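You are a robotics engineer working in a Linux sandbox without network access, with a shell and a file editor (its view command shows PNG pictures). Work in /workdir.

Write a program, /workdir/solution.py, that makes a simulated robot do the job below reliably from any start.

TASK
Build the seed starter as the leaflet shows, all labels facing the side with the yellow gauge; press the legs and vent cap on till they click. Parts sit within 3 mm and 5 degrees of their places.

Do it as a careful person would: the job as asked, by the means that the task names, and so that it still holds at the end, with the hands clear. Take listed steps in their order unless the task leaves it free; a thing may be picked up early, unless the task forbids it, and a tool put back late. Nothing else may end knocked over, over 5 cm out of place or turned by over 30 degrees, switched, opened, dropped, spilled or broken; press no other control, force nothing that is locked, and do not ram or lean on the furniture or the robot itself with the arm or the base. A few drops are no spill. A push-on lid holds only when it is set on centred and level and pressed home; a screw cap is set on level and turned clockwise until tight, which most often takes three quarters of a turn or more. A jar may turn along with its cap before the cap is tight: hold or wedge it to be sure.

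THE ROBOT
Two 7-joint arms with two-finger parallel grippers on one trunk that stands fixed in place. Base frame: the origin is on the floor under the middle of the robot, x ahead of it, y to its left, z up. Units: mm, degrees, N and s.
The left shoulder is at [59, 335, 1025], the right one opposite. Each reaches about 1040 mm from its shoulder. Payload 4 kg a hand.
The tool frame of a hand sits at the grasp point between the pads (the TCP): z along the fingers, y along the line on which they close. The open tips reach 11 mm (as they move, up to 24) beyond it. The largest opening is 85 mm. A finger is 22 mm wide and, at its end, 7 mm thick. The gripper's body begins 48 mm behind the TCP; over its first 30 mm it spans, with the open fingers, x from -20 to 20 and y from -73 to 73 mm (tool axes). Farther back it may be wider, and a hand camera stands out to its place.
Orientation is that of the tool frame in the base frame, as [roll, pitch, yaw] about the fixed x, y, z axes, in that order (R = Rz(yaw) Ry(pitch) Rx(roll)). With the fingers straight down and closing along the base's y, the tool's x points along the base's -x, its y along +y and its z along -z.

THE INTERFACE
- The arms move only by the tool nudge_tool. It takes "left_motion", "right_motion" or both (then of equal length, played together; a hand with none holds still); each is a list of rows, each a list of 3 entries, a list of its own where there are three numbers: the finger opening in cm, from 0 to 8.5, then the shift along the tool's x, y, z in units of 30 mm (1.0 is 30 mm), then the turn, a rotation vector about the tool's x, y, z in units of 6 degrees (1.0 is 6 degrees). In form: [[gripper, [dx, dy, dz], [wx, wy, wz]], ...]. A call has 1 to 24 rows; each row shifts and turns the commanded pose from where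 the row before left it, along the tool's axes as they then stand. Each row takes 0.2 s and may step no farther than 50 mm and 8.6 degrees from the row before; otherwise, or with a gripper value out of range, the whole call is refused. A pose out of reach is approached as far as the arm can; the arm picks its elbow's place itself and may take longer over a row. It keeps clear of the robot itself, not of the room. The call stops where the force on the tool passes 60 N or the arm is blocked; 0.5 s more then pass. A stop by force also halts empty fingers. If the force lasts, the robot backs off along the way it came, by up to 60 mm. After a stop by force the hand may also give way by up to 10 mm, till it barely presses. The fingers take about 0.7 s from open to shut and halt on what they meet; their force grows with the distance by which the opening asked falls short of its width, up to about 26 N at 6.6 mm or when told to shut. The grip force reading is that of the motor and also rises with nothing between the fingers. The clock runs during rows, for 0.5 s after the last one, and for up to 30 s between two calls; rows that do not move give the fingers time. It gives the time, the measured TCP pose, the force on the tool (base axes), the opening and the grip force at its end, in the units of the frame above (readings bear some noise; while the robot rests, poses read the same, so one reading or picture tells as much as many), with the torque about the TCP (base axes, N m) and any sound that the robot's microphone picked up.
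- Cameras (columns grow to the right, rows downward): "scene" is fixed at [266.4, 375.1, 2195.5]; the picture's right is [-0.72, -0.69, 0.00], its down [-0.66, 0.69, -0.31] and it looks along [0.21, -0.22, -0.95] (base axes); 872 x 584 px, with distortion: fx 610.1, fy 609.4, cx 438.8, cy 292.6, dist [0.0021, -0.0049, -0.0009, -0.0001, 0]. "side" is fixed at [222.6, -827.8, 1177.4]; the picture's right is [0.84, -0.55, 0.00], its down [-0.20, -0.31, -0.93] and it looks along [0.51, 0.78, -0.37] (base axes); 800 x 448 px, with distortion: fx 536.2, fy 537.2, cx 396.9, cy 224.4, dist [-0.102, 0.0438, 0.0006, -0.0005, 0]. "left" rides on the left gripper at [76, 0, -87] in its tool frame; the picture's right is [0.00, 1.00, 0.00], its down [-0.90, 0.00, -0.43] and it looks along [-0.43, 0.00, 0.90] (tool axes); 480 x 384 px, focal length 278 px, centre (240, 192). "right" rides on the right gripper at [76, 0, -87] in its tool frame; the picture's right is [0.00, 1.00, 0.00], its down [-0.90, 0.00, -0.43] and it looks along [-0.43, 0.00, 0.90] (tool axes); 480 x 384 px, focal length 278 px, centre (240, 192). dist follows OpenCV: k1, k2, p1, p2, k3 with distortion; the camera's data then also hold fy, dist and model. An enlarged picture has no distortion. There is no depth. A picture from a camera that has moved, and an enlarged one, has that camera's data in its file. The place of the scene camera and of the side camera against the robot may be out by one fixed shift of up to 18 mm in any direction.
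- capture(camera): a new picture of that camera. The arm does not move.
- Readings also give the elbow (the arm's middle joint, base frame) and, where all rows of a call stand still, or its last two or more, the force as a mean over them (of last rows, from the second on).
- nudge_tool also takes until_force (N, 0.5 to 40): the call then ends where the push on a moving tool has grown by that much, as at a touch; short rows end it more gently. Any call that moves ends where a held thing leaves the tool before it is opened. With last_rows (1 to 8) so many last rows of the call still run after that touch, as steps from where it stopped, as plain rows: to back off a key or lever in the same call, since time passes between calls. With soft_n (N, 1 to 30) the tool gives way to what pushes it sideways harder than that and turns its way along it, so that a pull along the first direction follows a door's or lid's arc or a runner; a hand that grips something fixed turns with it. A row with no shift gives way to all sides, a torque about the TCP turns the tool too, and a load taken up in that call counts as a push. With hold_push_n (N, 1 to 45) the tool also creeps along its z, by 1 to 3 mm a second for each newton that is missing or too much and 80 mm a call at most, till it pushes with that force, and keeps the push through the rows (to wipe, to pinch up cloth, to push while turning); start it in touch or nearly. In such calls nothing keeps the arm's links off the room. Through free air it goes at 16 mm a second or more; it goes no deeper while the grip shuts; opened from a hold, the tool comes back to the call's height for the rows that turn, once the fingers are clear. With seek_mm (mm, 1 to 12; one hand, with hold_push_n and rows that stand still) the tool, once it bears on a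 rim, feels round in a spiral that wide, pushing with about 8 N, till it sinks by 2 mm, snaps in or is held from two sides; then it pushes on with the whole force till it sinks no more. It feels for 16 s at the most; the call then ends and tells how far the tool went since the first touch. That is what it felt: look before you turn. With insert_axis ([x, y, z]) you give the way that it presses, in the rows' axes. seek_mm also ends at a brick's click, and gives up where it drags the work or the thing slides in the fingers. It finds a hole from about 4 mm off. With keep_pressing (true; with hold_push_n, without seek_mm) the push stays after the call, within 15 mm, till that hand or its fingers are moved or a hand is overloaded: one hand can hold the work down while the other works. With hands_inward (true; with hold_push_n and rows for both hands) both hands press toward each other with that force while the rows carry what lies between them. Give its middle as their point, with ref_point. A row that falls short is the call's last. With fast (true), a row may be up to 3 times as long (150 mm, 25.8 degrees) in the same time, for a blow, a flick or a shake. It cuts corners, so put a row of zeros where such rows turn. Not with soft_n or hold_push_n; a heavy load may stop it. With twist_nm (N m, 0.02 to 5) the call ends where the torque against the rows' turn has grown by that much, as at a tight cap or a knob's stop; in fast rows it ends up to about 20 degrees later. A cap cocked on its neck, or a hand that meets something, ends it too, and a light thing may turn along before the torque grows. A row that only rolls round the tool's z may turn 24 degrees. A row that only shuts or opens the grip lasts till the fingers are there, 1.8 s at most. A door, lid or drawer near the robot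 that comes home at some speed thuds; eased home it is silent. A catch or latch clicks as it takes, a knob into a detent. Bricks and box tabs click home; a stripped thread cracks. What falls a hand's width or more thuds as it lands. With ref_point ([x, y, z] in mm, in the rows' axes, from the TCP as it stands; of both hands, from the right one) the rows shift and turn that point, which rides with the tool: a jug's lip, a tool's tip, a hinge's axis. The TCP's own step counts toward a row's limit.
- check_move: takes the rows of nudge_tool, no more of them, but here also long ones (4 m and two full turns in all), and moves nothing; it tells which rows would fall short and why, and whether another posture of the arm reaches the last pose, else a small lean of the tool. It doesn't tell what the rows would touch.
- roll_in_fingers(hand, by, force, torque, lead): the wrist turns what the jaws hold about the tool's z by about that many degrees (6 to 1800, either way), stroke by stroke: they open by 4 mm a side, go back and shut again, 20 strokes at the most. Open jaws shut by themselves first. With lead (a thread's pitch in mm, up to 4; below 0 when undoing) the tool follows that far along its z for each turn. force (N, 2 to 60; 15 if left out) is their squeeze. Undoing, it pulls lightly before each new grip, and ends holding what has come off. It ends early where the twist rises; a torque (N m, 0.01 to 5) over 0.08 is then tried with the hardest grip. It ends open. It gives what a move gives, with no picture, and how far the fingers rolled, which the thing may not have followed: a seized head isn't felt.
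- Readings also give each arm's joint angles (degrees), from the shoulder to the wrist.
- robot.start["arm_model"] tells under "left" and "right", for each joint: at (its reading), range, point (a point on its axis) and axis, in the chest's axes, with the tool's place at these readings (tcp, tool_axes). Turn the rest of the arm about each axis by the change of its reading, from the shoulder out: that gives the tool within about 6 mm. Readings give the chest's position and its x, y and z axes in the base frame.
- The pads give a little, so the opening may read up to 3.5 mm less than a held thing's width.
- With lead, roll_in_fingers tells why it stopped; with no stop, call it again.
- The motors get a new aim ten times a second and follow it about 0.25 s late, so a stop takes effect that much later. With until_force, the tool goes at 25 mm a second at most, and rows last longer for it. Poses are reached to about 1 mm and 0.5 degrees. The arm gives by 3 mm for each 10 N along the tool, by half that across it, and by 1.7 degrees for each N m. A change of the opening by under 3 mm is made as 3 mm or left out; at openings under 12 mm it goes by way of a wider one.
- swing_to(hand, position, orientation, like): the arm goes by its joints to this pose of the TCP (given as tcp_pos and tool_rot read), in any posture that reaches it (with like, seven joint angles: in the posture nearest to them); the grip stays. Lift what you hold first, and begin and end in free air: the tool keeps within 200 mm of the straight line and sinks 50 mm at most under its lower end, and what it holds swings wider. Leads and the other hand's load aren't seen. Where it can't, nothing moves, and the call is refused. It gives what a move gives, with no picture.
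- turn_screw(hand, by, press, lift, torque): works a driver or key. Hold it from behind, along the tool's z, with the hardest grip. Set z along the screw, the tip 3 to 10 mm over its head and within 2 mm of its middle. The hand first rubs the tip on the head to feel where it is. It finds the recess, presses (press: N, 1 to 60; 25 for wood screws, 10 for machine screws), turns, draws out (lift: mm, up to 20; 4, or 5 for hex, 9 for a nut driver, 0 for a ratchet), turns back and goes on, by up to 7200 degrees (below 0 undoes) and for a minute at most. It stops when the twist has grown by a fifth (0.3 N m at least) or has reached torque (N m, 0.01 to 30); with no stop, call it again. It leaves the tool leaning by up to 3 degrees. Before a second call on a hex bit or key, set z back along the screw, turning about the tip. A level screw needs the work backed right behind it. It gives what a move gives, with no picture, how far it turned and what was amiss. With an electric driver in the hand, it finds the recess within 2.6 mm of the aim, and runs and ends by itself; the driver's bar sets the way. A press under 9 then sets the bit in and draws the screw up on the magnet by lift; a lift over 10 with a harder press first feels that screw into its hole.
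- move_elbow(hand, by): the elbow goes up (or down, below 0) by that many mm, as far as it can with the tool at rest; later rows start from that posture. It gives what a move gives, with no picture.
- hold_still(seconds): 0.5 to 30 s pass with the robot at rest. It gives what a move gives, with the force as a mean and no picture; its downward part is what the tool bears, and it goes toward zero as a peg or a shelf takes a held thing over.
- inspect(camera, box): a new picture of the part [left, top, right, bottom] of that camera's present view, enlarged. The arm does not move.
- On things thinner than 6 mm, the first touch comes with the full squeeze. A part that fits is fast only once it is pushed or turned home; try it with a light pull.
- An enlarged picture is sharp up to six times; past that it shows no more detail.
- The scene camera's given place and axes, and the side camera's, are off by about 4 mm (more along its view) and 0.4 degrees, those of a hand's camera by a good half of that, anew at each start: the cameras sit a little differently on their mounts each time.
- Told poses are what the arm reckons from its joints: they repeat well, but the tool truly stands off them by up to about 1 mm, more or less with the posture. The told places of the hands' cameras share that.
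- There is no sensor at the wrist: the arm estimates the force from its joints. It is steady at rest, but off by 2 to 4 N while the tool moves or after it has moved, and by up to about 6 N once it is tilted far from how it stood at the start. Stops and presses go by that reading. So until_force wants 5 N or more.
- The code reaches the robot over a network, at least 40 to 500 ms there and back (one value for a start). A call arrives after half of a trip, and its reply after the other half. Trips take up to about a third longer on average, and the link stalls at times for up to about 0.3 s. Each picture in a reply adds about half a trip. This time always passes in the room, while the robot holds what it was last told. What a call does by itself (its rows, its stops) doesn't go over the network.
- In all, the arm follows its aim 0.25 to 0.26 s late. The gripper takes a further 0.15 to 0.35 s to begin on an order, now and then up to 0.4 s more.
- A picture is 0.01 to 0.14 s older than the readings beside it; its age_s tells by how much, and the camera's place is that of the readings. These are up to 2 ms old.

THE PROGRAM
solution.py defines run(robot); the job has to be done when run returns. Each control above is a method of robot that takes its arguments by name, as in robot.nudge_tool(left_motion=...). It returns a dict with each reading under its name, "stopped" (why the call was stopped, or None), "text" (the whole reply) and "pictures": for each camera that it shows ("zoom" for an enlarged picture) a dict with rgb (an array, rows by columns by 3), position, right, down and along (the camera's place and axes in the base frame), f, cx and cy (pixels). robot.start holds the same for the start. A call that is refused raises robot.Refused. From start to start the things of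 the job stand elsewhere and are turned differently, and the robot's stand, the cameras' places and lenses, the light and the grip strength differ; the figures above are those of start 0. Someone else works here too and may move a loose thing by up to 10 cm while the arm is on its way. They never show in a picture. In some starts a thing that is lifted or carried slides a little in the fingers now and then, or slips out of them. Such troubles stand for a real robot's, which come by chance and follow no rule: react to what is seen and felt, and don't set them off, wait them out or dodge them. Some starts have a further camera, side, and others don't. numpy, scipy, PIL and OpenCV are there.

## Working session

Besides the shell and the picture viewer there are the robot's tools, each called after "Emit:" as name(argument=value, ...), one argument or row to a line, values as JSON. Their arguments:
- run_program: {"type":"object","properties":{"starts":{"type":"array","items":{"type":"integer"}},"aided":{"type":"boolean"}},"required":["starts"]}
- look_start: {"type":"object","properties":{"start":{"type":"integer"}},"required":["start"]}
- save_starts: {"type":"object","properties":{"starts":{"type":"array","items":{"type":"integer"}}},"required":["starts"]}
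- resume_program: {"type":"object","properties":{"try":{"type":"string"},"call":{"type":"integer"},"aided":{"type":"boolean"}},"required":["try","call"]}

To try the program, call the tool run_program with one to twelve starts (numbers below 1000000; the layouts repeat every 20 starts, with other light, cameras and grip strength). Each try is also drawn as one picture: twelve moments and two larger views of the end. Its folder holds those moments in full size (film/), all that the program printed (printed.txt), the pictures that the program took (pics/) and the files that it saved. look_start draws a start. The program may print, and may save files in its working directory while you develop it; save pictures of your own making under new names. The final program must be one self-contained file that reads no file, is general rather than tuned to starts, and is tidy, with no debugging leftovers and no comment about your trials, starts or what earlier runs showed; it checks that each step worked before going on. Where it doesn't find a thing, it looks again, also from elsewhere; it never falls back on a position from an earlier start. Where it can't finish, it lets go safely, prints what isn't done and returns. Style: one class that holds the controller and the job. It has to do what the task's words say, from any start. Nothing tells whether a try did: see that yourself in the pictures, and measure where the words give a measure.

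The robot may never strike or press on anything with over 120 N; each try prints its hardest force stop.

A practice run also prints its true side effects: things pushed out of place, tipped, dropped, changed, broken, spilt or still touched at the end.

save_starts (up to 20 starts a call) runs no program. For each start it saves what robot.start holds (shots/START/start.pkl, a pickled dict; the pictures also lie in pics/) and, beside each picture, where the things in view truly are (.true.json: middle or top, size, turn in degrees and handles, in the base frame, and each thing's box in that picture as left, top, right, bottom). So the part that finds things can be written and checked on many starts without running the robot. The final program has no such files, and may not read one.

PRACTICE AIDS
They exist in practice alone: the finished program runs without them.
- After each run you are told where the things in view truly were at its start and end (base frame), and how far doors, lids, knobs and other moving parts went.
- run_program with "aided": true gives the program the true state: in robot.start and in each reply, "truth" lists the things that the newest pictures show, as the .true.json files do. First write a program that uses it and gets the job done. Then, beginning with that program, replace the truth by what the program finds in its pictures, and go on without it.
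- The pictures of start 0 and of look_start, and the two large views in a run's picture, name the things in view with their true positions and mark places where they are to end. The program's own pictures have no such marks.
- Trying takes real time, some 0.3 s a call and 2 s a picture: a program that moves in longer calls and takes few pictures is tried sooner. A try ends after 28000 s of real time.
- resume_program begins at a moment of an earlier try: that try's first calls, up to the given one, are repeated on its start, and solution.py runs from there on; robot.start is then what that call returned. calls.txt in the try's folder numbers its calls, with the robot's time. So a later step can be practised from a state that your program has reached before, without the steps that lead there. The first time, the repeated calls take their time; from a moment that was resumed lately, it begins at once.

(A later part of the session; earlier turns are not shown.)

```bash
cd /workdir; wc -l src/*.py; cat src/10_head.py src/20_parts.py
```

```text
   135 src/10_head.py
   292 src/20_parts.py
   247 src/30_class.py
   269 src/40_vision.py
   270 src/45_survey.py
   251 src/47_strays.py
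   265 src/50_plan.py
   451 src/60_skills.py
  2180 total
"""Builds the seed starter of the leaflet: legs, deck, pots, labels, dome and vent cap.

Lengths are in mm and angles in degrees.  A pose is a 4 x 4 matrix in the robot's base frame.
Every part has its origin in the middle of its foot, z up and its long side along y, so that all
seats share the orientation of the tray, whose gauge lies towards -x.
"""
from functools import lru_cache
from itertools import product
from types import SimpleNamespace as Record

import cv2
import numpy as np
from scipy.optimize import least_squares
from scipy.spatial import ConvexHull
from scipy.spatial.transform import Rotation

# ---------------------------------------------------------------------------------- geometry


def pose_at(position=(0, 0, 0), turn=(0, 0, 0)):
    """Pose from a position and a rotation vector."""
    pose = np.eye(4)
    pose[:3, :3] = Rotation.from_rotvec(np.asarray(turn, float), degrees=True).as_matrix()
    pose[:3, 3] = position
    return pose


def upright(position, yaw=0.0):
    return pose_at(position, (0, 0, yaw))


def side_frame(height, side):
    """At a height on a part's axis, with x along that axis and z towards one of its sides."""
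    return upright((0, 0, height), side + 180) @ pose_at(turn=(0, -90, 0))


def lying(middle, yaw, length, side=180):
    """Pose of a part that lies with its z axis along `yaw` and one of its sides up."""
    return upright(middle, yaw) @ inverse(side_frame(length / 2, side))


def overturned(pose, height):
    """A part's pose with foot and top changed over."""
    return pose @ pose_at((0, 0, height), (180, 0, 0))


def tool_pose(position, heading, lean=0.0):
    """Fingers down with the camera towards `heading`; the tips swing that way by `lean`."""
    return upright(position, heading) @ pose_at(turn=(0, -lean, 0)) @ pose_at(turn=(180, 0, 0))


def shifted(pose, shift):
    moved = pose.copy()
    moved[:3, 3] += shift
    return moved


def raised(pose, height):
    return shifted(pose, (0, 0, height))


def inverse(pose):
    return np.linalg.inv(pose)


def carried(pose, points):
    return np.asarray(points, float) @ pose[:3, :3].T + pose[:3, 3]


def turn_of(pose):
    return Rotation.from_matrix(pose[:3, :3]).as_rotvec(degrees=True)


def azimuth(vector):
    return np.degrees(np.arctan2(vector[..., 1], vector[..., 0]))


def tilt_of(pose):
    return np.degrees(np.arccos(np.clip(pose[2, 2], -1, 1)))


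def wrapped(angle):
    return (angle + 180) % 360 - 180


def unit(vectors):
    return vectors / (np.linalg.norm(vectors, axis=-1, keepdims=True) + 1e-9)


def angle_between(first, second):
    return np.degrees(np.arccos(np.clip((first * second).sum(-1), -1, 1)))


def crossing(boxes, eye, rays):
    """How far along each ray it first enters one of the boxes; infinite if it misses them."""
    rays = rays[..., None, :] + 1e-9
    ends = [(boxes[:, :3] - eye) / rays, (boxes[:, 3:] - eye) / rays]
    enter, leave = np.minimum(*ends).max(-1), np.maximum(*ends).min(-1)
    return np.where((enter < leave) & (leave > 0), enter, np.inf).min(-1)


def ring(radius, z, centre=(0, 0)):
    angle = np.linspace(0, 2 * np.pi, 36, endpoint=False)
    return np.c_[centre[0] + radius * np.cos(angle), centre[1] + radius * np.sin(angle),
                 np.full(36, float(z))]


def oblong(half_x, half_y, z, corner=0.1, centre=(0, 0)):
    angle = np.radians(np.add.outer([0, 90, 180, 270], [0, 30, 60, 90]))
    x = np.c_[[1, -1, -1, 1]] * (half_x - corner) + corner * np.cos(angle)
    y = np.c_[[1, 1, -1, -1]] * (half_y - corner) + corner * np.sin(angle)
    return np.c_[centre[0] + x.ravel(), centre[1] + y.ravel(), np.full(16, float(z))]


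def box(half_x, half_y, bottom, top, centre=(0, 0)):
    return [centre[0] - half_x, centre[1] - half_y, bottom,
            centre[0] + half_x, centre[1] + half_y, top]


def walls(half_x, half_y, thickness, bottom, top):
    half = thickness / 2
    return ([box(half, half_y, bottom, top, (side * (half_x - half), 0)) for side in (-1, 1)]
            + [box(half_x, half, bottom, top, (0, side * (half_y - half))) for side in (-1, 1)])


def skin(boxes, spacing):
    """Points on the faces of boxes."""
    points = []
    for low, high in np.reshape(boxes, (-1, 2, 3)):
        counts = np.ceil((high - low) / spacing).astype(int) + 1
        grid = np.stack(np.meshgrid(*map(np.linspace, low, high, counts)), -1).reshape(-1, 3)
        points.append(grid[((grid == low) | (grid == high)).any(1)])
    return np.vstack(points)


# ----------------------------------------------------------------------------------- the kit

# Weights on the logarithms of red, green and blue that rise by 1 or more on entering a thing.
BLUISH = (-5, -5, 10)
WHITISH = (-3.5, -3.5, 10)
GREENISH = (-5, 5, 0)
REDDISH = (5, -5, 0)
YELLOWISH = (0, 5, -5)
WOODEN = (4, 0, -4)
GLASSY = (-20, 0, 20)
SLATY = (0, -7, 7)
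LIGHT = (1.5, 1.5, 1.5)
DARK = (-1.5, -1.5, -1.5)

PEG_PLACES = list(product((50, -50), (-102, 102)))
POT_PLACES = list(product((36, -36), (60, 0, -60)))     # the back row, then the front row
LABEL_ORDER = ("red label", "yellow label", "blue label")
RACK_PLACES = (-95, -57, -19, 19, 57, 95)
TRAY_FLOOR, DECK_LEVEL, DECK_PLATE, RACK_FLOOR = 4.0, 44.0, 6.5, 6.0
SLOT_FLOOR, CHIMNEY_TOP, LEG_HOLD, LABEL_HOLD = 28.0, 109.0, 24.0, 56.0
# How far above its seat a part may first touch what takes it.
ENTRY = {"leg": 9, "deck": 10, "pot": 46, "dome": 62, "cap": 13, **dict.fromkeys(LABEL_ORDER, 33)}
# How far short of its seat a part may come to rest and still be in.
SLACK = {"leg": 4.5, "deck": 4, "pot": 8, "dome": 1.5, "cap": 6.5,
         **dict.fromkeys(LABEL_ORDER, 16)}
CAP_LEVEL = 96.0
# How far a thing may seem to reach into what it lies on.
SINKAGE = 4.0
SLENDER = ("leg", *LABEL_ORDER)
# Parts that click, with the height at which finger tips can bear on them and the opening for it.
CLICKING = {"leg": (40, 10), "cap": (16, 0)}
CONVINCING = {"dome": 0.3, "rack": 0.4, "pot": 0.45}


def spread_of(kind):
    """How far a first sighting may be out, in three shifts and three turns."""
    if kind in LABEL_ORDER:
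        return 2, 2, 0.5, 1.5, 2, 2
    return {"deck": (5, 5, 2, 4, 4, 3), "dome": (10, 10, 0.7, 0.2, 0.2, 4),
            "pot": (5, 5, 0.7, 0.3, 0.3, 8),
            "leg": (4, 4, 0.5, 0.5, 0.5, 8)}.get(kind, (5, 5, 0.7, 0.3, 0.3, 3))


def edge(rings, tints, within=(), beyond=(), facing=0):
    """A convex piece whose outline shows, inside and outside those of its sister pieces."""
    return Record(points=np.vstack(rings), tints=np.array(tints, np.float32).T,
                  within=within, beyond=beyond, facing=facing)


def shape(edges, boxes, turns=2):
    """`turns` is the order of the symmetry about z, 0 for a round part."""
    boxes = np.array(boxes, float)
    return Record(edges=edges, boxes=boxes, turns=turns,
                  points=np.vstack([piece.points for piece in edges]),
                  corners=np.array([skin([each], 500) for each in boxes]), skin=skin(boxes, 14),
                  height=boxes[:, 5].max())


def deck_edges():
    edges = [edge([oblong(79.7, 120.6, 0), oblong(79.7, 120.6, 13)], [BLUISH, SLATY])]
    through = -np.array([BLUISH, SLATY])
    for place in POT_PLACES:
        first = len(edges)
        edges += [edge([oblong(24.3, 24.3, 3, centre=place)], through, within=[first + 1]),
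                  edge([oblong(24.3, 24.3, 6.6, centre=place)], through, within=[first])]
    return edges


def peg_edge(place):
    return edge([ring(4, 4.5, place), ring(4, 11.6, place), ring(2.85, 13.6, place)], [REDDISH])


def label_shape(tints):
    plate = [oblong(1.1, half, z) for half, z in ((2.5, 0), (9, 10), (9, 77), (6, 80))]
    return shape([edge(plate, tints)], [box(1.1, 9, 0, 80)])


SHAPES = {
    "tray": shape(
        [edge([oblong(97.2, 137.2, 30, 8), oblong(90, 130, 1, 8)], [GREENISH])]
        + [peg_edge(place) for place in PEG_PLACES],
        walls(97.2, 137.2, 4, 0, 30) + [box(93, 133, 0, 3), box(5, 22, 0, 30, (-100, 0))]
        + [box(halves[0], halves[1], 0, 12, (x * centre[0], y * centre[1]))
           for x, y in product((-1, 1), repeat=2)
           for halves, centre in (((8, 26), (102, 124)), ((26, 8), (84, 142)))]),
    "peg": shape([peg_edge((0, 0))], [box(4, 4, 0, 13)], 0),
    "leg": shape(
        [edge([ring(8, 0), ring(8, 40)], [WHITISH, REDDISH], beyond=[1]),
         edge([ring(4, 40), ring(4, 46.8), ring(2.25, 50)], [WHITISH, REDDISH], beyond=[0]),
         edge([ring(2.25, 50)], 2 * np.array([LIGHT, DARK]), within=[0], facing=1),
         edge([ring(4, 40), ring(4, 46.8)], 2 * np.array([LIGHT, DARK]), within=[0], facing=1)],
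        [box(8, 8, 0, 40), box(4, 4, 40, 50)], 0),
    "deck": shape(
        deck_edges(),
        walls(79.5, 120.5, 2.5, 0, 13) + [box(12, 120, 0, DECK_PLATE)]
        + [box(9, 120, 0, DECK_PLATE, (x, 0)) for x in (-69, 69)]
        + [box(79, half, 0, DECK_PLATE, (0, side * y))
           for side in (-1, 1) for half, y in ((6, 30), (18, 102))]),
    "pins": shape([edge([ring(2.4, 10, place)], 2 * np.array([LIGHT])) for place in PEG_PLACES],
                  [box(54, 106, 0, 10)]),
    "pot": shape(
        [edge([oblong(19.2, 19.2, 0, 3.5), oblong(25, 25, 61, 3.5)], [REDDISH]),
         edge([oblong(23.7, 23.7, 61, 2.3)], [(-3, 0, 0)], facing=1),
         edge([oblong(1.6, 9.5, 56)], [DARK], facing=1)],
        [box(22, 22, 0, 30), box(25, 25, 30, 61)]),
    "red label": label_shape([REDDISH]),
    "yellow label": label_shape([YELLOWISH]),
    "blue label": label_shape([BLUISH]),
    "dome": shape(
        [edge([oblong(75, 116, 0, 4), oblong(60.3, 102, 82.5, 5.4)], [GLASSY], beyond=[1]),
         edge([ring(15, 84), ring(15, 107.5), ring(13.6, 108.7)], [(20, -20, 0), LIGHT]),
         edge([ring(10.9, 108.7)], [DARK], facing=1),
         edge([oblong(60.3, 102, 82.5, 5.4)], [GLASSY], beyond=[1], facing=1)],
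        [box(75, 116, 0, 30), box(70, 111, 30, 60), box(64, 106, 60, 85),
         box(15, 15, 85, CHIMNEY_TOP)]),
    "cap": shape(
        [edge([ring(19, 0), ring(19, 14), ring(17, 16)], [GREENISH])], [box(19, 19, 0, 16)], 0),
    "rack": shape(
        [edge([oblong(19.8, 114, 0), oblong(19.8, 114, 26)], [WOODEN])]
        + [edge([oblong(3.5, 11.8, 26, centre=(0, y))], [DARK], facing=1) for y in RACK_PLACES],
        [box(20, 114, 0, 26)]),
    "block": shape(
        [edge([oblong(18, 80, 0), oblong(18, 80, 14.5)], [WOODEN])]
        + [edge([ring(8.5, 14.5, (0, y))], [DARK], facing=1) for y in (-60, -20, 20, 60)],
        [box(18, 80, 0, 14.5)]),
    # The wide open pads in the tool's frame; the boxes are the fingers behind them.
    "pads": shape(
        [edge([oblong(half, 3.2, z, centre=(0, y))
               for half, z in ((8.3, 10.9), (11.2, 6.9), (11.2, -26))], [DARK, REDDISH, BLUISH])
         for y in (-46, 46)], [box(12, 4, -40, -1, (0, y)) for y in (-51, 51)]),
}


def part(kind, pose, loose=True, exact=False, slot=None, stray=False, score=1.0):
    """A known thing; `slot` is its place in the rack and a `stray` was found out of its order."""
    return Record(kind=kind, pose=pose, loose=loose, exact=exact, slot=slot, stray=stray,
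                  score=score)


def middle_of(thing):
    return carried(thing.pose, (0, 0, SHAPES[thing.kind].height / 2))


def on_edge(thing):
    return thing.kind in LABEL_ORDER and abs(thing.pose[2, 1]) > 0.5


# Red against green, blue against both, and lightness, all relative to the table; with spreads.
MATERIALS = {
    "table": ((0.02, -0.03, -0.15), (0.06, 0.07, 0.45)),
    "wood": ((0.19, -0.29, -0.35), (0.06, 0.08, 0.35)),
    "clay": ((0.44, -0.35, -0.7), (0.08, 0.08, 0.4)),
    "soil": ((0.22, -0.15, -0.95), (0.05, 0.05, 0.3)),
    "green": ((-0.41, 0.11, -0.75), (0.1, 0.06, 0.4)),
    "slate": ((-0.08, 0.25, -0.85), (0.05, 0.06, 0.25)),
    "white": ((-0.05, 0.15, 0.1), (0.04, 0.045, 0.35)),
    "red": ((0.72, -0.48, -0.73), (0.12, 0.08, 0.35)),
    "yellow": ((0.15, -1.0, -0.48), (0.08, 0.2, 0.35)),
    "blue": ((-0.3, 0.57, -0.39), (0.1, 0.1, 0.35)),
}
MADE_OF = {"tray": "green", "cap": "green", "deck": "slate", "pot": "clay", "rack": "wood",
           "block": "wood", "leg": "white", "peg": "white", "dome": "white",
           **{kind: kind.split()[0] for kind in LABEL_ORDER}}
COUNTS = {"tray": 1, "deck": 1, "dome": 1, "block": 1, "rack": 1, "pot": 6, "cap": 1, "leg": 4,
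          **dict.fromkeys(LABEL_ORDER, 2)}


@lru_cache(maxsize=None)
def patches(kind):
    """Equal patches on a part's hull: places about its middle, normals and materials."""
    model, chance = SHAPES[kind], np.random.default_rng(0)
    hull = ConvexHull(model.points)
    corners = model.points[hull.simplices]
    areas = np.linalg.norm(np.cross(*np.moveaxis(corners[:, 1:] - corners[:, :1], 1, 0)), axis=1)
    faces = chance.choice(len(areas), 4000, p=areas / areas.sum())
    points = (corners[faces] * chance.dirichlet((1, 1, 1), 4000)[..., None]).sum(1)
    solid = ((points[:, None, :2] > model.boxes[:, :2] - 1)
             & (points[:, None, :2] < model.boxes[:, 3:5] + 1)).all(-1).any(1)
    chosen, apart = [], np.where(solid, np.inf, 0)
    for _ in range(160):
        chosen.append(apart.argmax())
        spot = np.c_[points, 4 * hull.equations[faces, :3]]
        apart = np.minimum(apart, np.linalg.norm(spot - spot[chosen[-1]], axis=1))
    normals = hull.equations[faces[chosen], :3]
    return Record(points=points[chosen] - (0, 0, model.height / 2), normals=normals,
                  soil=((kind == "pot") & (normals[:, 2] > 0.9)).astype(int))


def sight(colour, heights, plan, holes=(), period=180, least=0.55, sure=0.5):
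    """How a loose thing shows from above: `colour` tests tints relative to the table's."""
    return Record(colour=colour, heights=heights, plan=plan, holes=holes,
                  period=period, least=least, sure=sure)


def is_green(red, blue, light):
    return red < -0.25


def is_wood(red, blue, light):
    return (blue < -0.15) & (red > 0.07) & (light > -0.85)


def is_glassy(red, blue, light):
    return (blue - red > 0.06) & (red < -0.015) & (red > -0.2) & (light > -0.5)


SIGHTS = {
    "tray": sight(is_green, (0, 28), [oblong(93, 133, 0)]),
    "deck": sight(lambda red, blue, light: (blue > 0.1) & (light < -0.6) & (red > -0.25),
                  (16,), [oblong(79, 120, 0)], [oblong(23, 23, 0, centre=at) for at in POT_PLACES]),
    "dome": sight(is_glassy, (15, 85), [oblong(62, 103, 0)], least=0.35, sure=0.2),
    "block": sight(is_wood, (0, 14), [oblong(18, 80, 0)], least=0.4, sure=0.55),
    "rack": sight(is_wood, (0, 26), [oblong(18, 111, 0)], least=0.4, sure=0.3),
    "pot": sight(lambda red, blue, light: (red > 0.12) & (light < -0.55),
                 (0, 30, 61), [oblong(21, 21, 0)], period=90, sure=0.35),
    "cap": sight(is_green, (0, 16), [ring(18, 0)], period=1, sure=0.6),
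    "leg": sight(lambda red, blue, light: (blue > 0.05) & (abs(red) < 0.15) & (light > -0.6),
                 (8,), [oblong(8, 20, 0, centre=(0, -5)), oblong(4, 5, 0, centre=(0, 20))],
                 period=360, least=0.4, sure=0.66),
}

# --------------------------------------------------------------------------------- the robot

HANDS = {"left": 1, "right": -1}
UPPER_ARM, FOREARM, HAND_LENGTH = 420.8, 314.4, 309.6
CAMERA_MOUNT = pose_at((75.85, 0, -87.2), (0, -25.47, 0)) @ pose_at(turn=(0, 0, 90))
LONGEST_SPAN = 728.0
TABLE_GUESS = 740.0
CELL, GRID = 5.0, 360
UP = np.array([0, 0, 1.0])
LEANS = (-45, -30, -15, 0, 10, 20, 30, 38, 45)


def cells(points):
    """Columns and rows of points in a plan of the table."""
    return np.clip(points[:, :2] / CELL + (0, GRID / 2), 0, GRID - 1).round().astype(np.int32)


def other_hand(hand):
    return "left" if hand == "right" else "right"


def tip_reach(opening):
    """How far the finger tips stand out past the tool point."""
    return np.sqrt(57.15 ** 2 - (opening / 2 - 4.9) ** 2) - 32.3


def finger_boxes(opening):
    gap, tip = opening / 2, tip_reach(opening)
    return np.array([box(half_x, wide / 2, tip - back, tip - front, (0, side * (gap + wide / 2)))
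                     for side in (-1, 1)
                     for half_x, wide, front, back in ((11, 7, 0, 7), (11, 13, 7, 37),
                                                       (18, 21, 35, 50), (18, 37, 41, 58))])


def body_boxes(opening):
    tip = tip_reach(opening)
    return np.array([box(20, 56 + opening / 4, tip - 72, tip - 56),
                     box(20, 64 + opening / 7, -102, tip - 72), box(40, 40, -230, -85),
                     box(10, 18, -130, -78, (-48, 0)), box(31, 16, -130, -80, (69, 0)),
                     box(22, 46, -175, -125, (60, 0))])


def hand_screens(tool, opening):
    """The parts of a hand that show in its own camera."""
    palm = body_boxes(opening)[:2]
    palm[0, 5] = -48
    return [(tool, finger_boxes(opening)), (tool, palm)]


@lru_cache(maxsize=None)
def hand_points(opening):
    """Points on the fingers and on the rest of the hand."""
    fingers = finger_boxes(opening)
    slim = fingers[:, 3] < 15
    return skin(fingers[slim], 3.5), skin(np.vstack([fingers[~slim], body_boxes(opening)]), 12)


def grasp(point, heading, lean, width, cost=0.0, frame=np.eye(4), flat=False):
    """Pads whose lowest corners are level with a point and that cover the line above it.

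    On a `flat` thing they go on down from there till they touch what it lies on.
    """
    side = np.sign(lean) or 1
    back = side * 11 * max(1 - abs(lean) / 45, 0)
    corner = carried(upright(point, heading), (-back, 0, 0))
    tool = tool_pose(corner, heading, lean) @ pose_at((side * 11, 0, -tip_reach(width)))
    return Record(tool=frame @ tool, width=width, lean=lean, flat=flat,
                  pivot=frame @ upright(np.add(point, (0, 0, 0 if flat else 8)), heading),
                  cost=cost + (lean / (40 if lean > 0 else 20)) ** 2)
```

```bash
cd /workdir; cat src/50_plan.py
```

```text
    # ------------------------------------------------------------------------ choosing grasps

    def strain(self, hand, tools):
        """How hard poses are for an arm with its elbow up; infinite where it cannot."""
        wrist = self.wrist(hand, tools)
        span = np.linalg.norm(wrist, axis=-1)
        droop = np.arccos(np.clip((span ** 2 + FOREARM ** 2 - UPPER_ARM ** 2)
                                  / (2 * span * FOREARM), -1, 1))
        pitch = (np.arcsin(wrist[..., 2] / span) - droop)[..., None]
        outward = unit(wrist * (1, 1, 0))
        forearm, across = np.cos(pitch) * outward + np.sin(pitch) * UP, np.cross(UP, outward)
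        hinge = unit(np.cross(forearm, tools[..., :3, 2]))
        roll, bend, twist = (angle_between(*pair) for pair in (
            (hinge, across), (forearm, tools[..., :3, 2]), (hinge, -tools[..., :3, 1])))
        excess = [(span - 680) / 30, (380 - span) / 50, (roll - 55) / 15, (bend - 95) / 10,
                  (28 - bend) / 10, (twist - 90) / 40]
        able = ((span < LONGEST_SPAN - 2) & (span > 290) & (roll < 90) & (bend < 112)
                & (twist < 155))
        return np.where(able, (np.maximum(excess, 0) ** 2).sum(0), np.inf)

    def effort(self, hand, tools, lift):
        """The strain of poses together with that of the way straight up from them."""
        above = tools.copy()
        above[..., 2, 3] += lift
        strain = np.maximum(self.strain(hand, tools), self.strain(hand, above))
        _, slant, rise = np.moveaxis(tools[..., 2, :3], -1, 0)
        return np.where((rise < -0.5) & (abs(slant) < 0.72), strain + (slant / 0.3) ** 2, np.inf)

    @staticmethod
    def gap(points, things):
        """The distance of each point from the nearest of the things."""
        points = np.asarray(points, float)
        nearest = np.full(len(points), np.inf)
        for thing in things:
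            local = carried(inverse(thing.pose), points)[:, None]
            boxes = SHAPES[thing.kind].boxes
            outside = np.maximum(np.maximum(boxes[:, :3] - local, local - boxes[:, 3:]), 0)
            nearest = np.minimum(nearest, np.sqrt((outside ** 2).sum(-1).min(-1)))
        return nearest

    def crowding(self, tool, opening, thing):
        """How close the hand comes to all else but a thing; infinite where it would touch."""
        fingers, body = (carried(tool, points) for points in hand_points(round(opening)))
        near = [other for other in self.standing()
                if other is not getattr(thing, "original", thing)
                and np.linalg.norm(other.pose[:2, 3] - tool[:2, 3]) < 330]
        top = max(carried(other.pose, SHAPES[other.kind].points)[:, 2].max()
                  for other in near + [self.tray]) + 25
        finger_gap = self.gap(fingers[fingers[:, 2] < top], near).min(initial=np.inf)
        body_gap = min(self.gap(body[body[:, 2] < top], near).min(initial=np.inf),
                       body[:, 2].min() - self.table, self.leaflet_gap(tool, body))
        if finger_gap < 0.8 or body_gap < 6 or fingers[:, 2].min() < self.table - 1.5:
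            return np.inf
        return (max(5 - finger_gap, 0) / 2) ** 2 + (max(20 - body_gap, 0) / 8) ** 2

    def leaflet_gap(self, tool, points):
        """The leaflet leans back from behind the tray and from behind all that lies there."""
        tray = self.tray.pose[:3, 3]
        foot = max(tray[0] + 135, tool[0, 3] + 45)
        points = points[abs(points[:, 1] - tray[1]) < 260]
        return (0.77 * (foot - points[:, 0]) + 0.64 * (points[:, 2] - self.table)).min(
            initial=np.inf)

    def grasps(self, thing):
        """Ways to hold a thing as it stands now, as tool poses in its own frame."""
        around = range(0, 360, 15)
        if thing.kind == "leg":
            return [grasp((0, 0, LEG_HOLD), heading, lean, 16) for lean in LEANS
                    for heading in around]
        if thing.kind == "deck":
            depth = np.clip(self.table + 2.5 - thing.pose[2, 3], -7, 0)
            return [grasp((x, 0, depth), heading, lean, width, cost) for lean in LEANS
                    for x, width, cost, headings in ((0, 24, 0, (90, 270)), (29, 72, 1, (0, 180)),
                                                     (-29, 72, 1, (0, 180)))
                    for heading in headings]
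        if thing.kind == "pot":
            return [grasp((0, 0, 48), heading, lean, 50) for lean in LEANS
                    for heading in (0, 90, 180, 270)]
        if thing.kind == "dome":
            return [grasp((0, 0, 88), heading, lean, 30) for lean in LEANS for heading in around]
        if thing.kind == "cap":
            return [grasp((0, 0, 2), heading, lean, 38) for lean in LEANS for heading in around]
        return [grasp((0, 0, LABEL_HOLD), heading, lean, width, cost) for lean in LEANS
                for width, cost, headings in ((2.2, 0, (90, 270)), (18, 1.5, (0, 180)))
                for heading in headings]

    @staticmethod
    def sides(thing):
        """The sides of a thing from which it can be pinched and on which it can lie."""
        top = azimuth(thing.pose[2, :3])
        return {"leg": [top], "cap": top + np.arange(0, 360, 30), "deck": [], "dome": []}.get(
            thing.kind, range(0, 360, 90))

    def pinches(self, thing):
        """Ways to hold a thing that has toppled, as tool poses in its own frame."""
        found = []
        for side in self.sides(thing):
            # Where on the axis, how far past it the tips reach, the width and the cost.
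            if thing.kind == "leg":
                holds = [(z, 7, 16, abs(z - 12) / 15) for z in (-2, 3, 7, 20, 33, 42)]
                found += [grasp((0, y, -7), heading + skew, lean, 50,
                                1 + abs(y) / 6 + abs(skew) / 4, side_frame(25, side))
                          for y, skew in product((-6, 0, 6), (-15, -8, 0, 8, 15))
                          if y * skew <= 0 for heading in (90, 270) for lean in LEANS]
            elif thing.kind == "cap":
                holds = [(8, 6, 38, 0), (-2, 14, 38, 0), (18, 14, 38, 0)]
            elif thing.kind == "pot":
                holds = [(38, 14, 48, 0), (44, 0, 48, 1)]
            elif side % 180:
                holds = [(z, 4, 2.2, 1) for z in (15, 40, 65)]
            else:
                holds = [(z, -1.1, 18, abs(z - 30) / 40) for z in (18, 30, 43, 56, 68)]
            # Upright fingers ride over the edges of a flat thing, leaning ones catch them.
            found += [grasp((0, 0, -depth), heading, lean, width, cost, side_frame(z, side),
                            depth < 0) for z, depth, width, cost in holds
                      for heading in (0, 180) for lean in (*LEANS, 55) if lean or depth >= 0]
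        return found

    def giving_grasps(self, thing):
        """Pinches near the foot of a slender thing, which leave its top to the other hand."""
        found = []
        for each in self.pinches(thing):
            (camera, _, ahead), height = each.tool[2, :3], each.pivot[2, 3]
            if (0 < height < (10 if thing.kind == "leg" else 35) and 15 < each.width < 20
                    and (-0.05 if camera > 0 else -0.27) < ahead < 0.52):
                each.cost += camera > 0
                found.append(each)
        return found

    def plan(self, thing, grasps, seats, hands=HANDS, fetch=True, dues=0.0):
        """The easiest clear way to take a thing and to set it on one of the seats, or None.

        `dues` are what it will cost to go on from each of the seats.
        """
        options = []
        tools = np.reshape([each.tool for each in grasps], (-1, 4, 4))
        for hand in hands:
            costs = np.array([each.cost for each in grasps])[:, None] + dues
            if fetch:
                costs = costs + self.effort(hand, thing.pose @ tools, 60)[:, None]
            if seats:
                costs = costs + self.effort(hand, np.array(seats)[None] @ tools[:, None],
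                                            ENTRY[thing.kind] + 15)
            options += [(costs[index], hand, *index) for index in zip(*np.where(costs < 30))]
        best, least, plays, patience = None, np.inf, {}, 800
        for cost, hand, number, place in sorted(options):
            if cost >= least or not patience:
                break
            hold = grasps[number]
            if fetch and number not in plays:
                plays[number] = self.best_play(thing, hold)
            crowd, play = plays.get(number, (0, 16))
            cost, drop = cost + crowd, 0.0
            if seats and cost < least:
                crowd, drop = min(
                    (self.crowding(raised(seats[place] @ hold.tool, drop), hold.width + 5, thing)
                     + drop / 5, drop) for drop in ((0, 10) if thing.kind == "pot" else (0,)))
                cost, patience = cost + crowd, patience - 1
            if cost < least:
                least = cost
                best = Record(cost=cost, hand=hand, grasp=hold, play=play, drop=drop,
                              seat=seats[place] if seats else None, taker=None, aside=False)
        return best

    def best_play(self, thing, hold):
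        """The crowding of a grasp with the widest opening that suits the place.

        Grasps like those that have just failed count as more crowded.
        """
        tool = thing.pose @ hold.tool
        failures = sum(np.linalg.norm((tool - tried)[:3, 3]) < 15
                       and abs(tool[:3, 1] @ tried[:3, 1]) > 0.9 for tried in self.tried)
        best = (np.inf, 0)
        for play in (16, 10, 5):
            opening = np.clip(hold.width + play, 12, 85)
            best = min(best, (self.crowding(tool, opening, thing) + (16 - play) / 8, play))
            if best[0] < 0.7:
                break
        return best[0] + 8 * failures, best[1]

    @staticmethod
    def like_seats(thing, seat):
        """All poses that are as good as a seat; a label that stands keeps its front."""
        count = SHAPES[thing.kind].turns or 24
        seats = [seat @ upright((0, 0, 0), 360 * k / count) for k in range(count)]
        alike = [each for each in seats if thing.kind in LABEL_ORDER
                 and np.linalg.norm(turn_of(inverse(each) @ thing.pose)) < 45]
        return alike or seats

    def plan_hand_over(self, thing, seats):
        """One hand lifts a lying thing, the other takes it over upright and seats it."""
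        height, width = (LEG_HOLD, 16) if thing.kind == "leg" else (LABEL_HOLD, 18)
        taking = [grasp((0, 0, height), 0, lean, width) for lean in (0, 10, 20, 30, 38)]
        giving, plans = self.giving_grasps(thing), []
        for giver in HANDS:
            plan = self.plan(thing, giving, None, [giver])
            taker = plan and self.plan(thing, taking, seats, [other_hand(giver)], fetch=False)
            if taker:
                plan.taker, plan.cost = taker, plan.cost + 2 * taker.cost
                plans.append(plan)
        return min(plans, key=lambda plan: plan.cost, default=None)

    def rests(self, thing):
        """Poses in which a thing can be left where there is room; legs stay inside the tray."""
        model = SHAPES[thing.kind]
        others = [other for other in self.standing() if other is not thing] + self.shunned
        spots = [carried(self.tray.pose, (-15, y, TRAY_FLOOR)) for y in (0, -50, 50)]
        if thing.kind != "leg":
            spots = []
            for side in (-1, 1):
                grid = carried(self.tray.pose, [(x, side * y, 0) for x in range(-120, 90, 20)
                                                for y in range(200, 410, 20)])
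                room = np.minimum.reduce([self.gap(grid + 8 * UP, others),
                                          grid[:, 0] - self.tray.pose[0, 3] + 230])
                room = np.minimum(room, np.ptp(model.points) / 2 + 70)
                spots.append(grid[np.argmax(room - abs(grid[:, 0] - 540) / 8 - np.linalg.norm(
                    grid - thing.pose[:3, 3], axis=1) / 25)])
        attitudes = [] if thing.kind in LABEL_ORDER else [np.eye(4)]
        if thing.kind in SLENDER or tilt_of(thing.pose) > 45:
            # A label cannot be laid flat from a grip on its faces, but falls if it is left tipped.
            sides = (0, 75, 105, 180, 255, 285) if thing.kind in LABEL_ORDER else self.sides(thing)
            attitudes += [lying((0, 0, 0), 0, model.height, side) for side in sides]
        places = []
        for spot, attitude, yaw in product(spots, attitudes, range(0, 360, 30)):
            place = upright(spot - UP * carried(attitude, model.points)[:, 2].min(), yaw) @ attitude
            outline = carried(place, model.skin)
            outline = outline[outline[:, 2] > spot[2] + 12 * (thing.kind == "leg") - 1]
            if (outline[:, 0].min() > self.tray.pose[0, 3] - 195
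                    and self.gap(outline, others).min() > 10):
                places.append(place)
        return places

    def plan_aside(self, thing, seats):
        """A way to move a thing to a clear place from where it can be taken better."""
        places, dues = self.rests(thing), []
        for place in places:
            ghost = Record(kind=thing.kind, pose=place, original=thing)
            if on_edge(ghost) or (tilt_of(place) > 45 and thing.kind not in SLENDER):
                # It is still to be raised or to fall flat, best with its top towards the robot.
                dues.append(12 + 2 * place[0, 2])
            else:
                onward = self.plan_direct(ghost, seats)
                dues.append(2 + onward.cost if onward else np.inf)
        grasps = self.pinches(thing) if tilt_of(thing.pose) > 35 else []
        grasps += self.grasps(thing) if tilt_of(thing.pose) < 55 else []
        plan = self.plan(thing, grasps, places, dues=np.array(dues)) if places else None
        if plan:
            plan.aside = True
        return plan

    def plan_direct(self, thing, seats):
        if tilt_of(thing.pose) < 45:
            return self.plan(thing, self.grasps(thing), seats)
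        return self.plan_hand_over(thing, seats) if thing.kind in SLENDER else None

    def route(self, things, seat):
        """The best first move to bring one of the things to a seat, with that thing."""
        plans = []
        for planner in (self.plan_direct, self.plan_aside):
            plans += [(plan, thing) for thing in things
                      for plan in [planner(thing, self.like_seats(thing, seat))] if plan]
            if any(plan.cost < 6 for plan, _ in plans):
                break
        return min(plans, default=(None, None), key=lambda each: each[0].cost
                   + np.linalg.norm((each[1].pose - seat)[:2, 3]) / 60)
```

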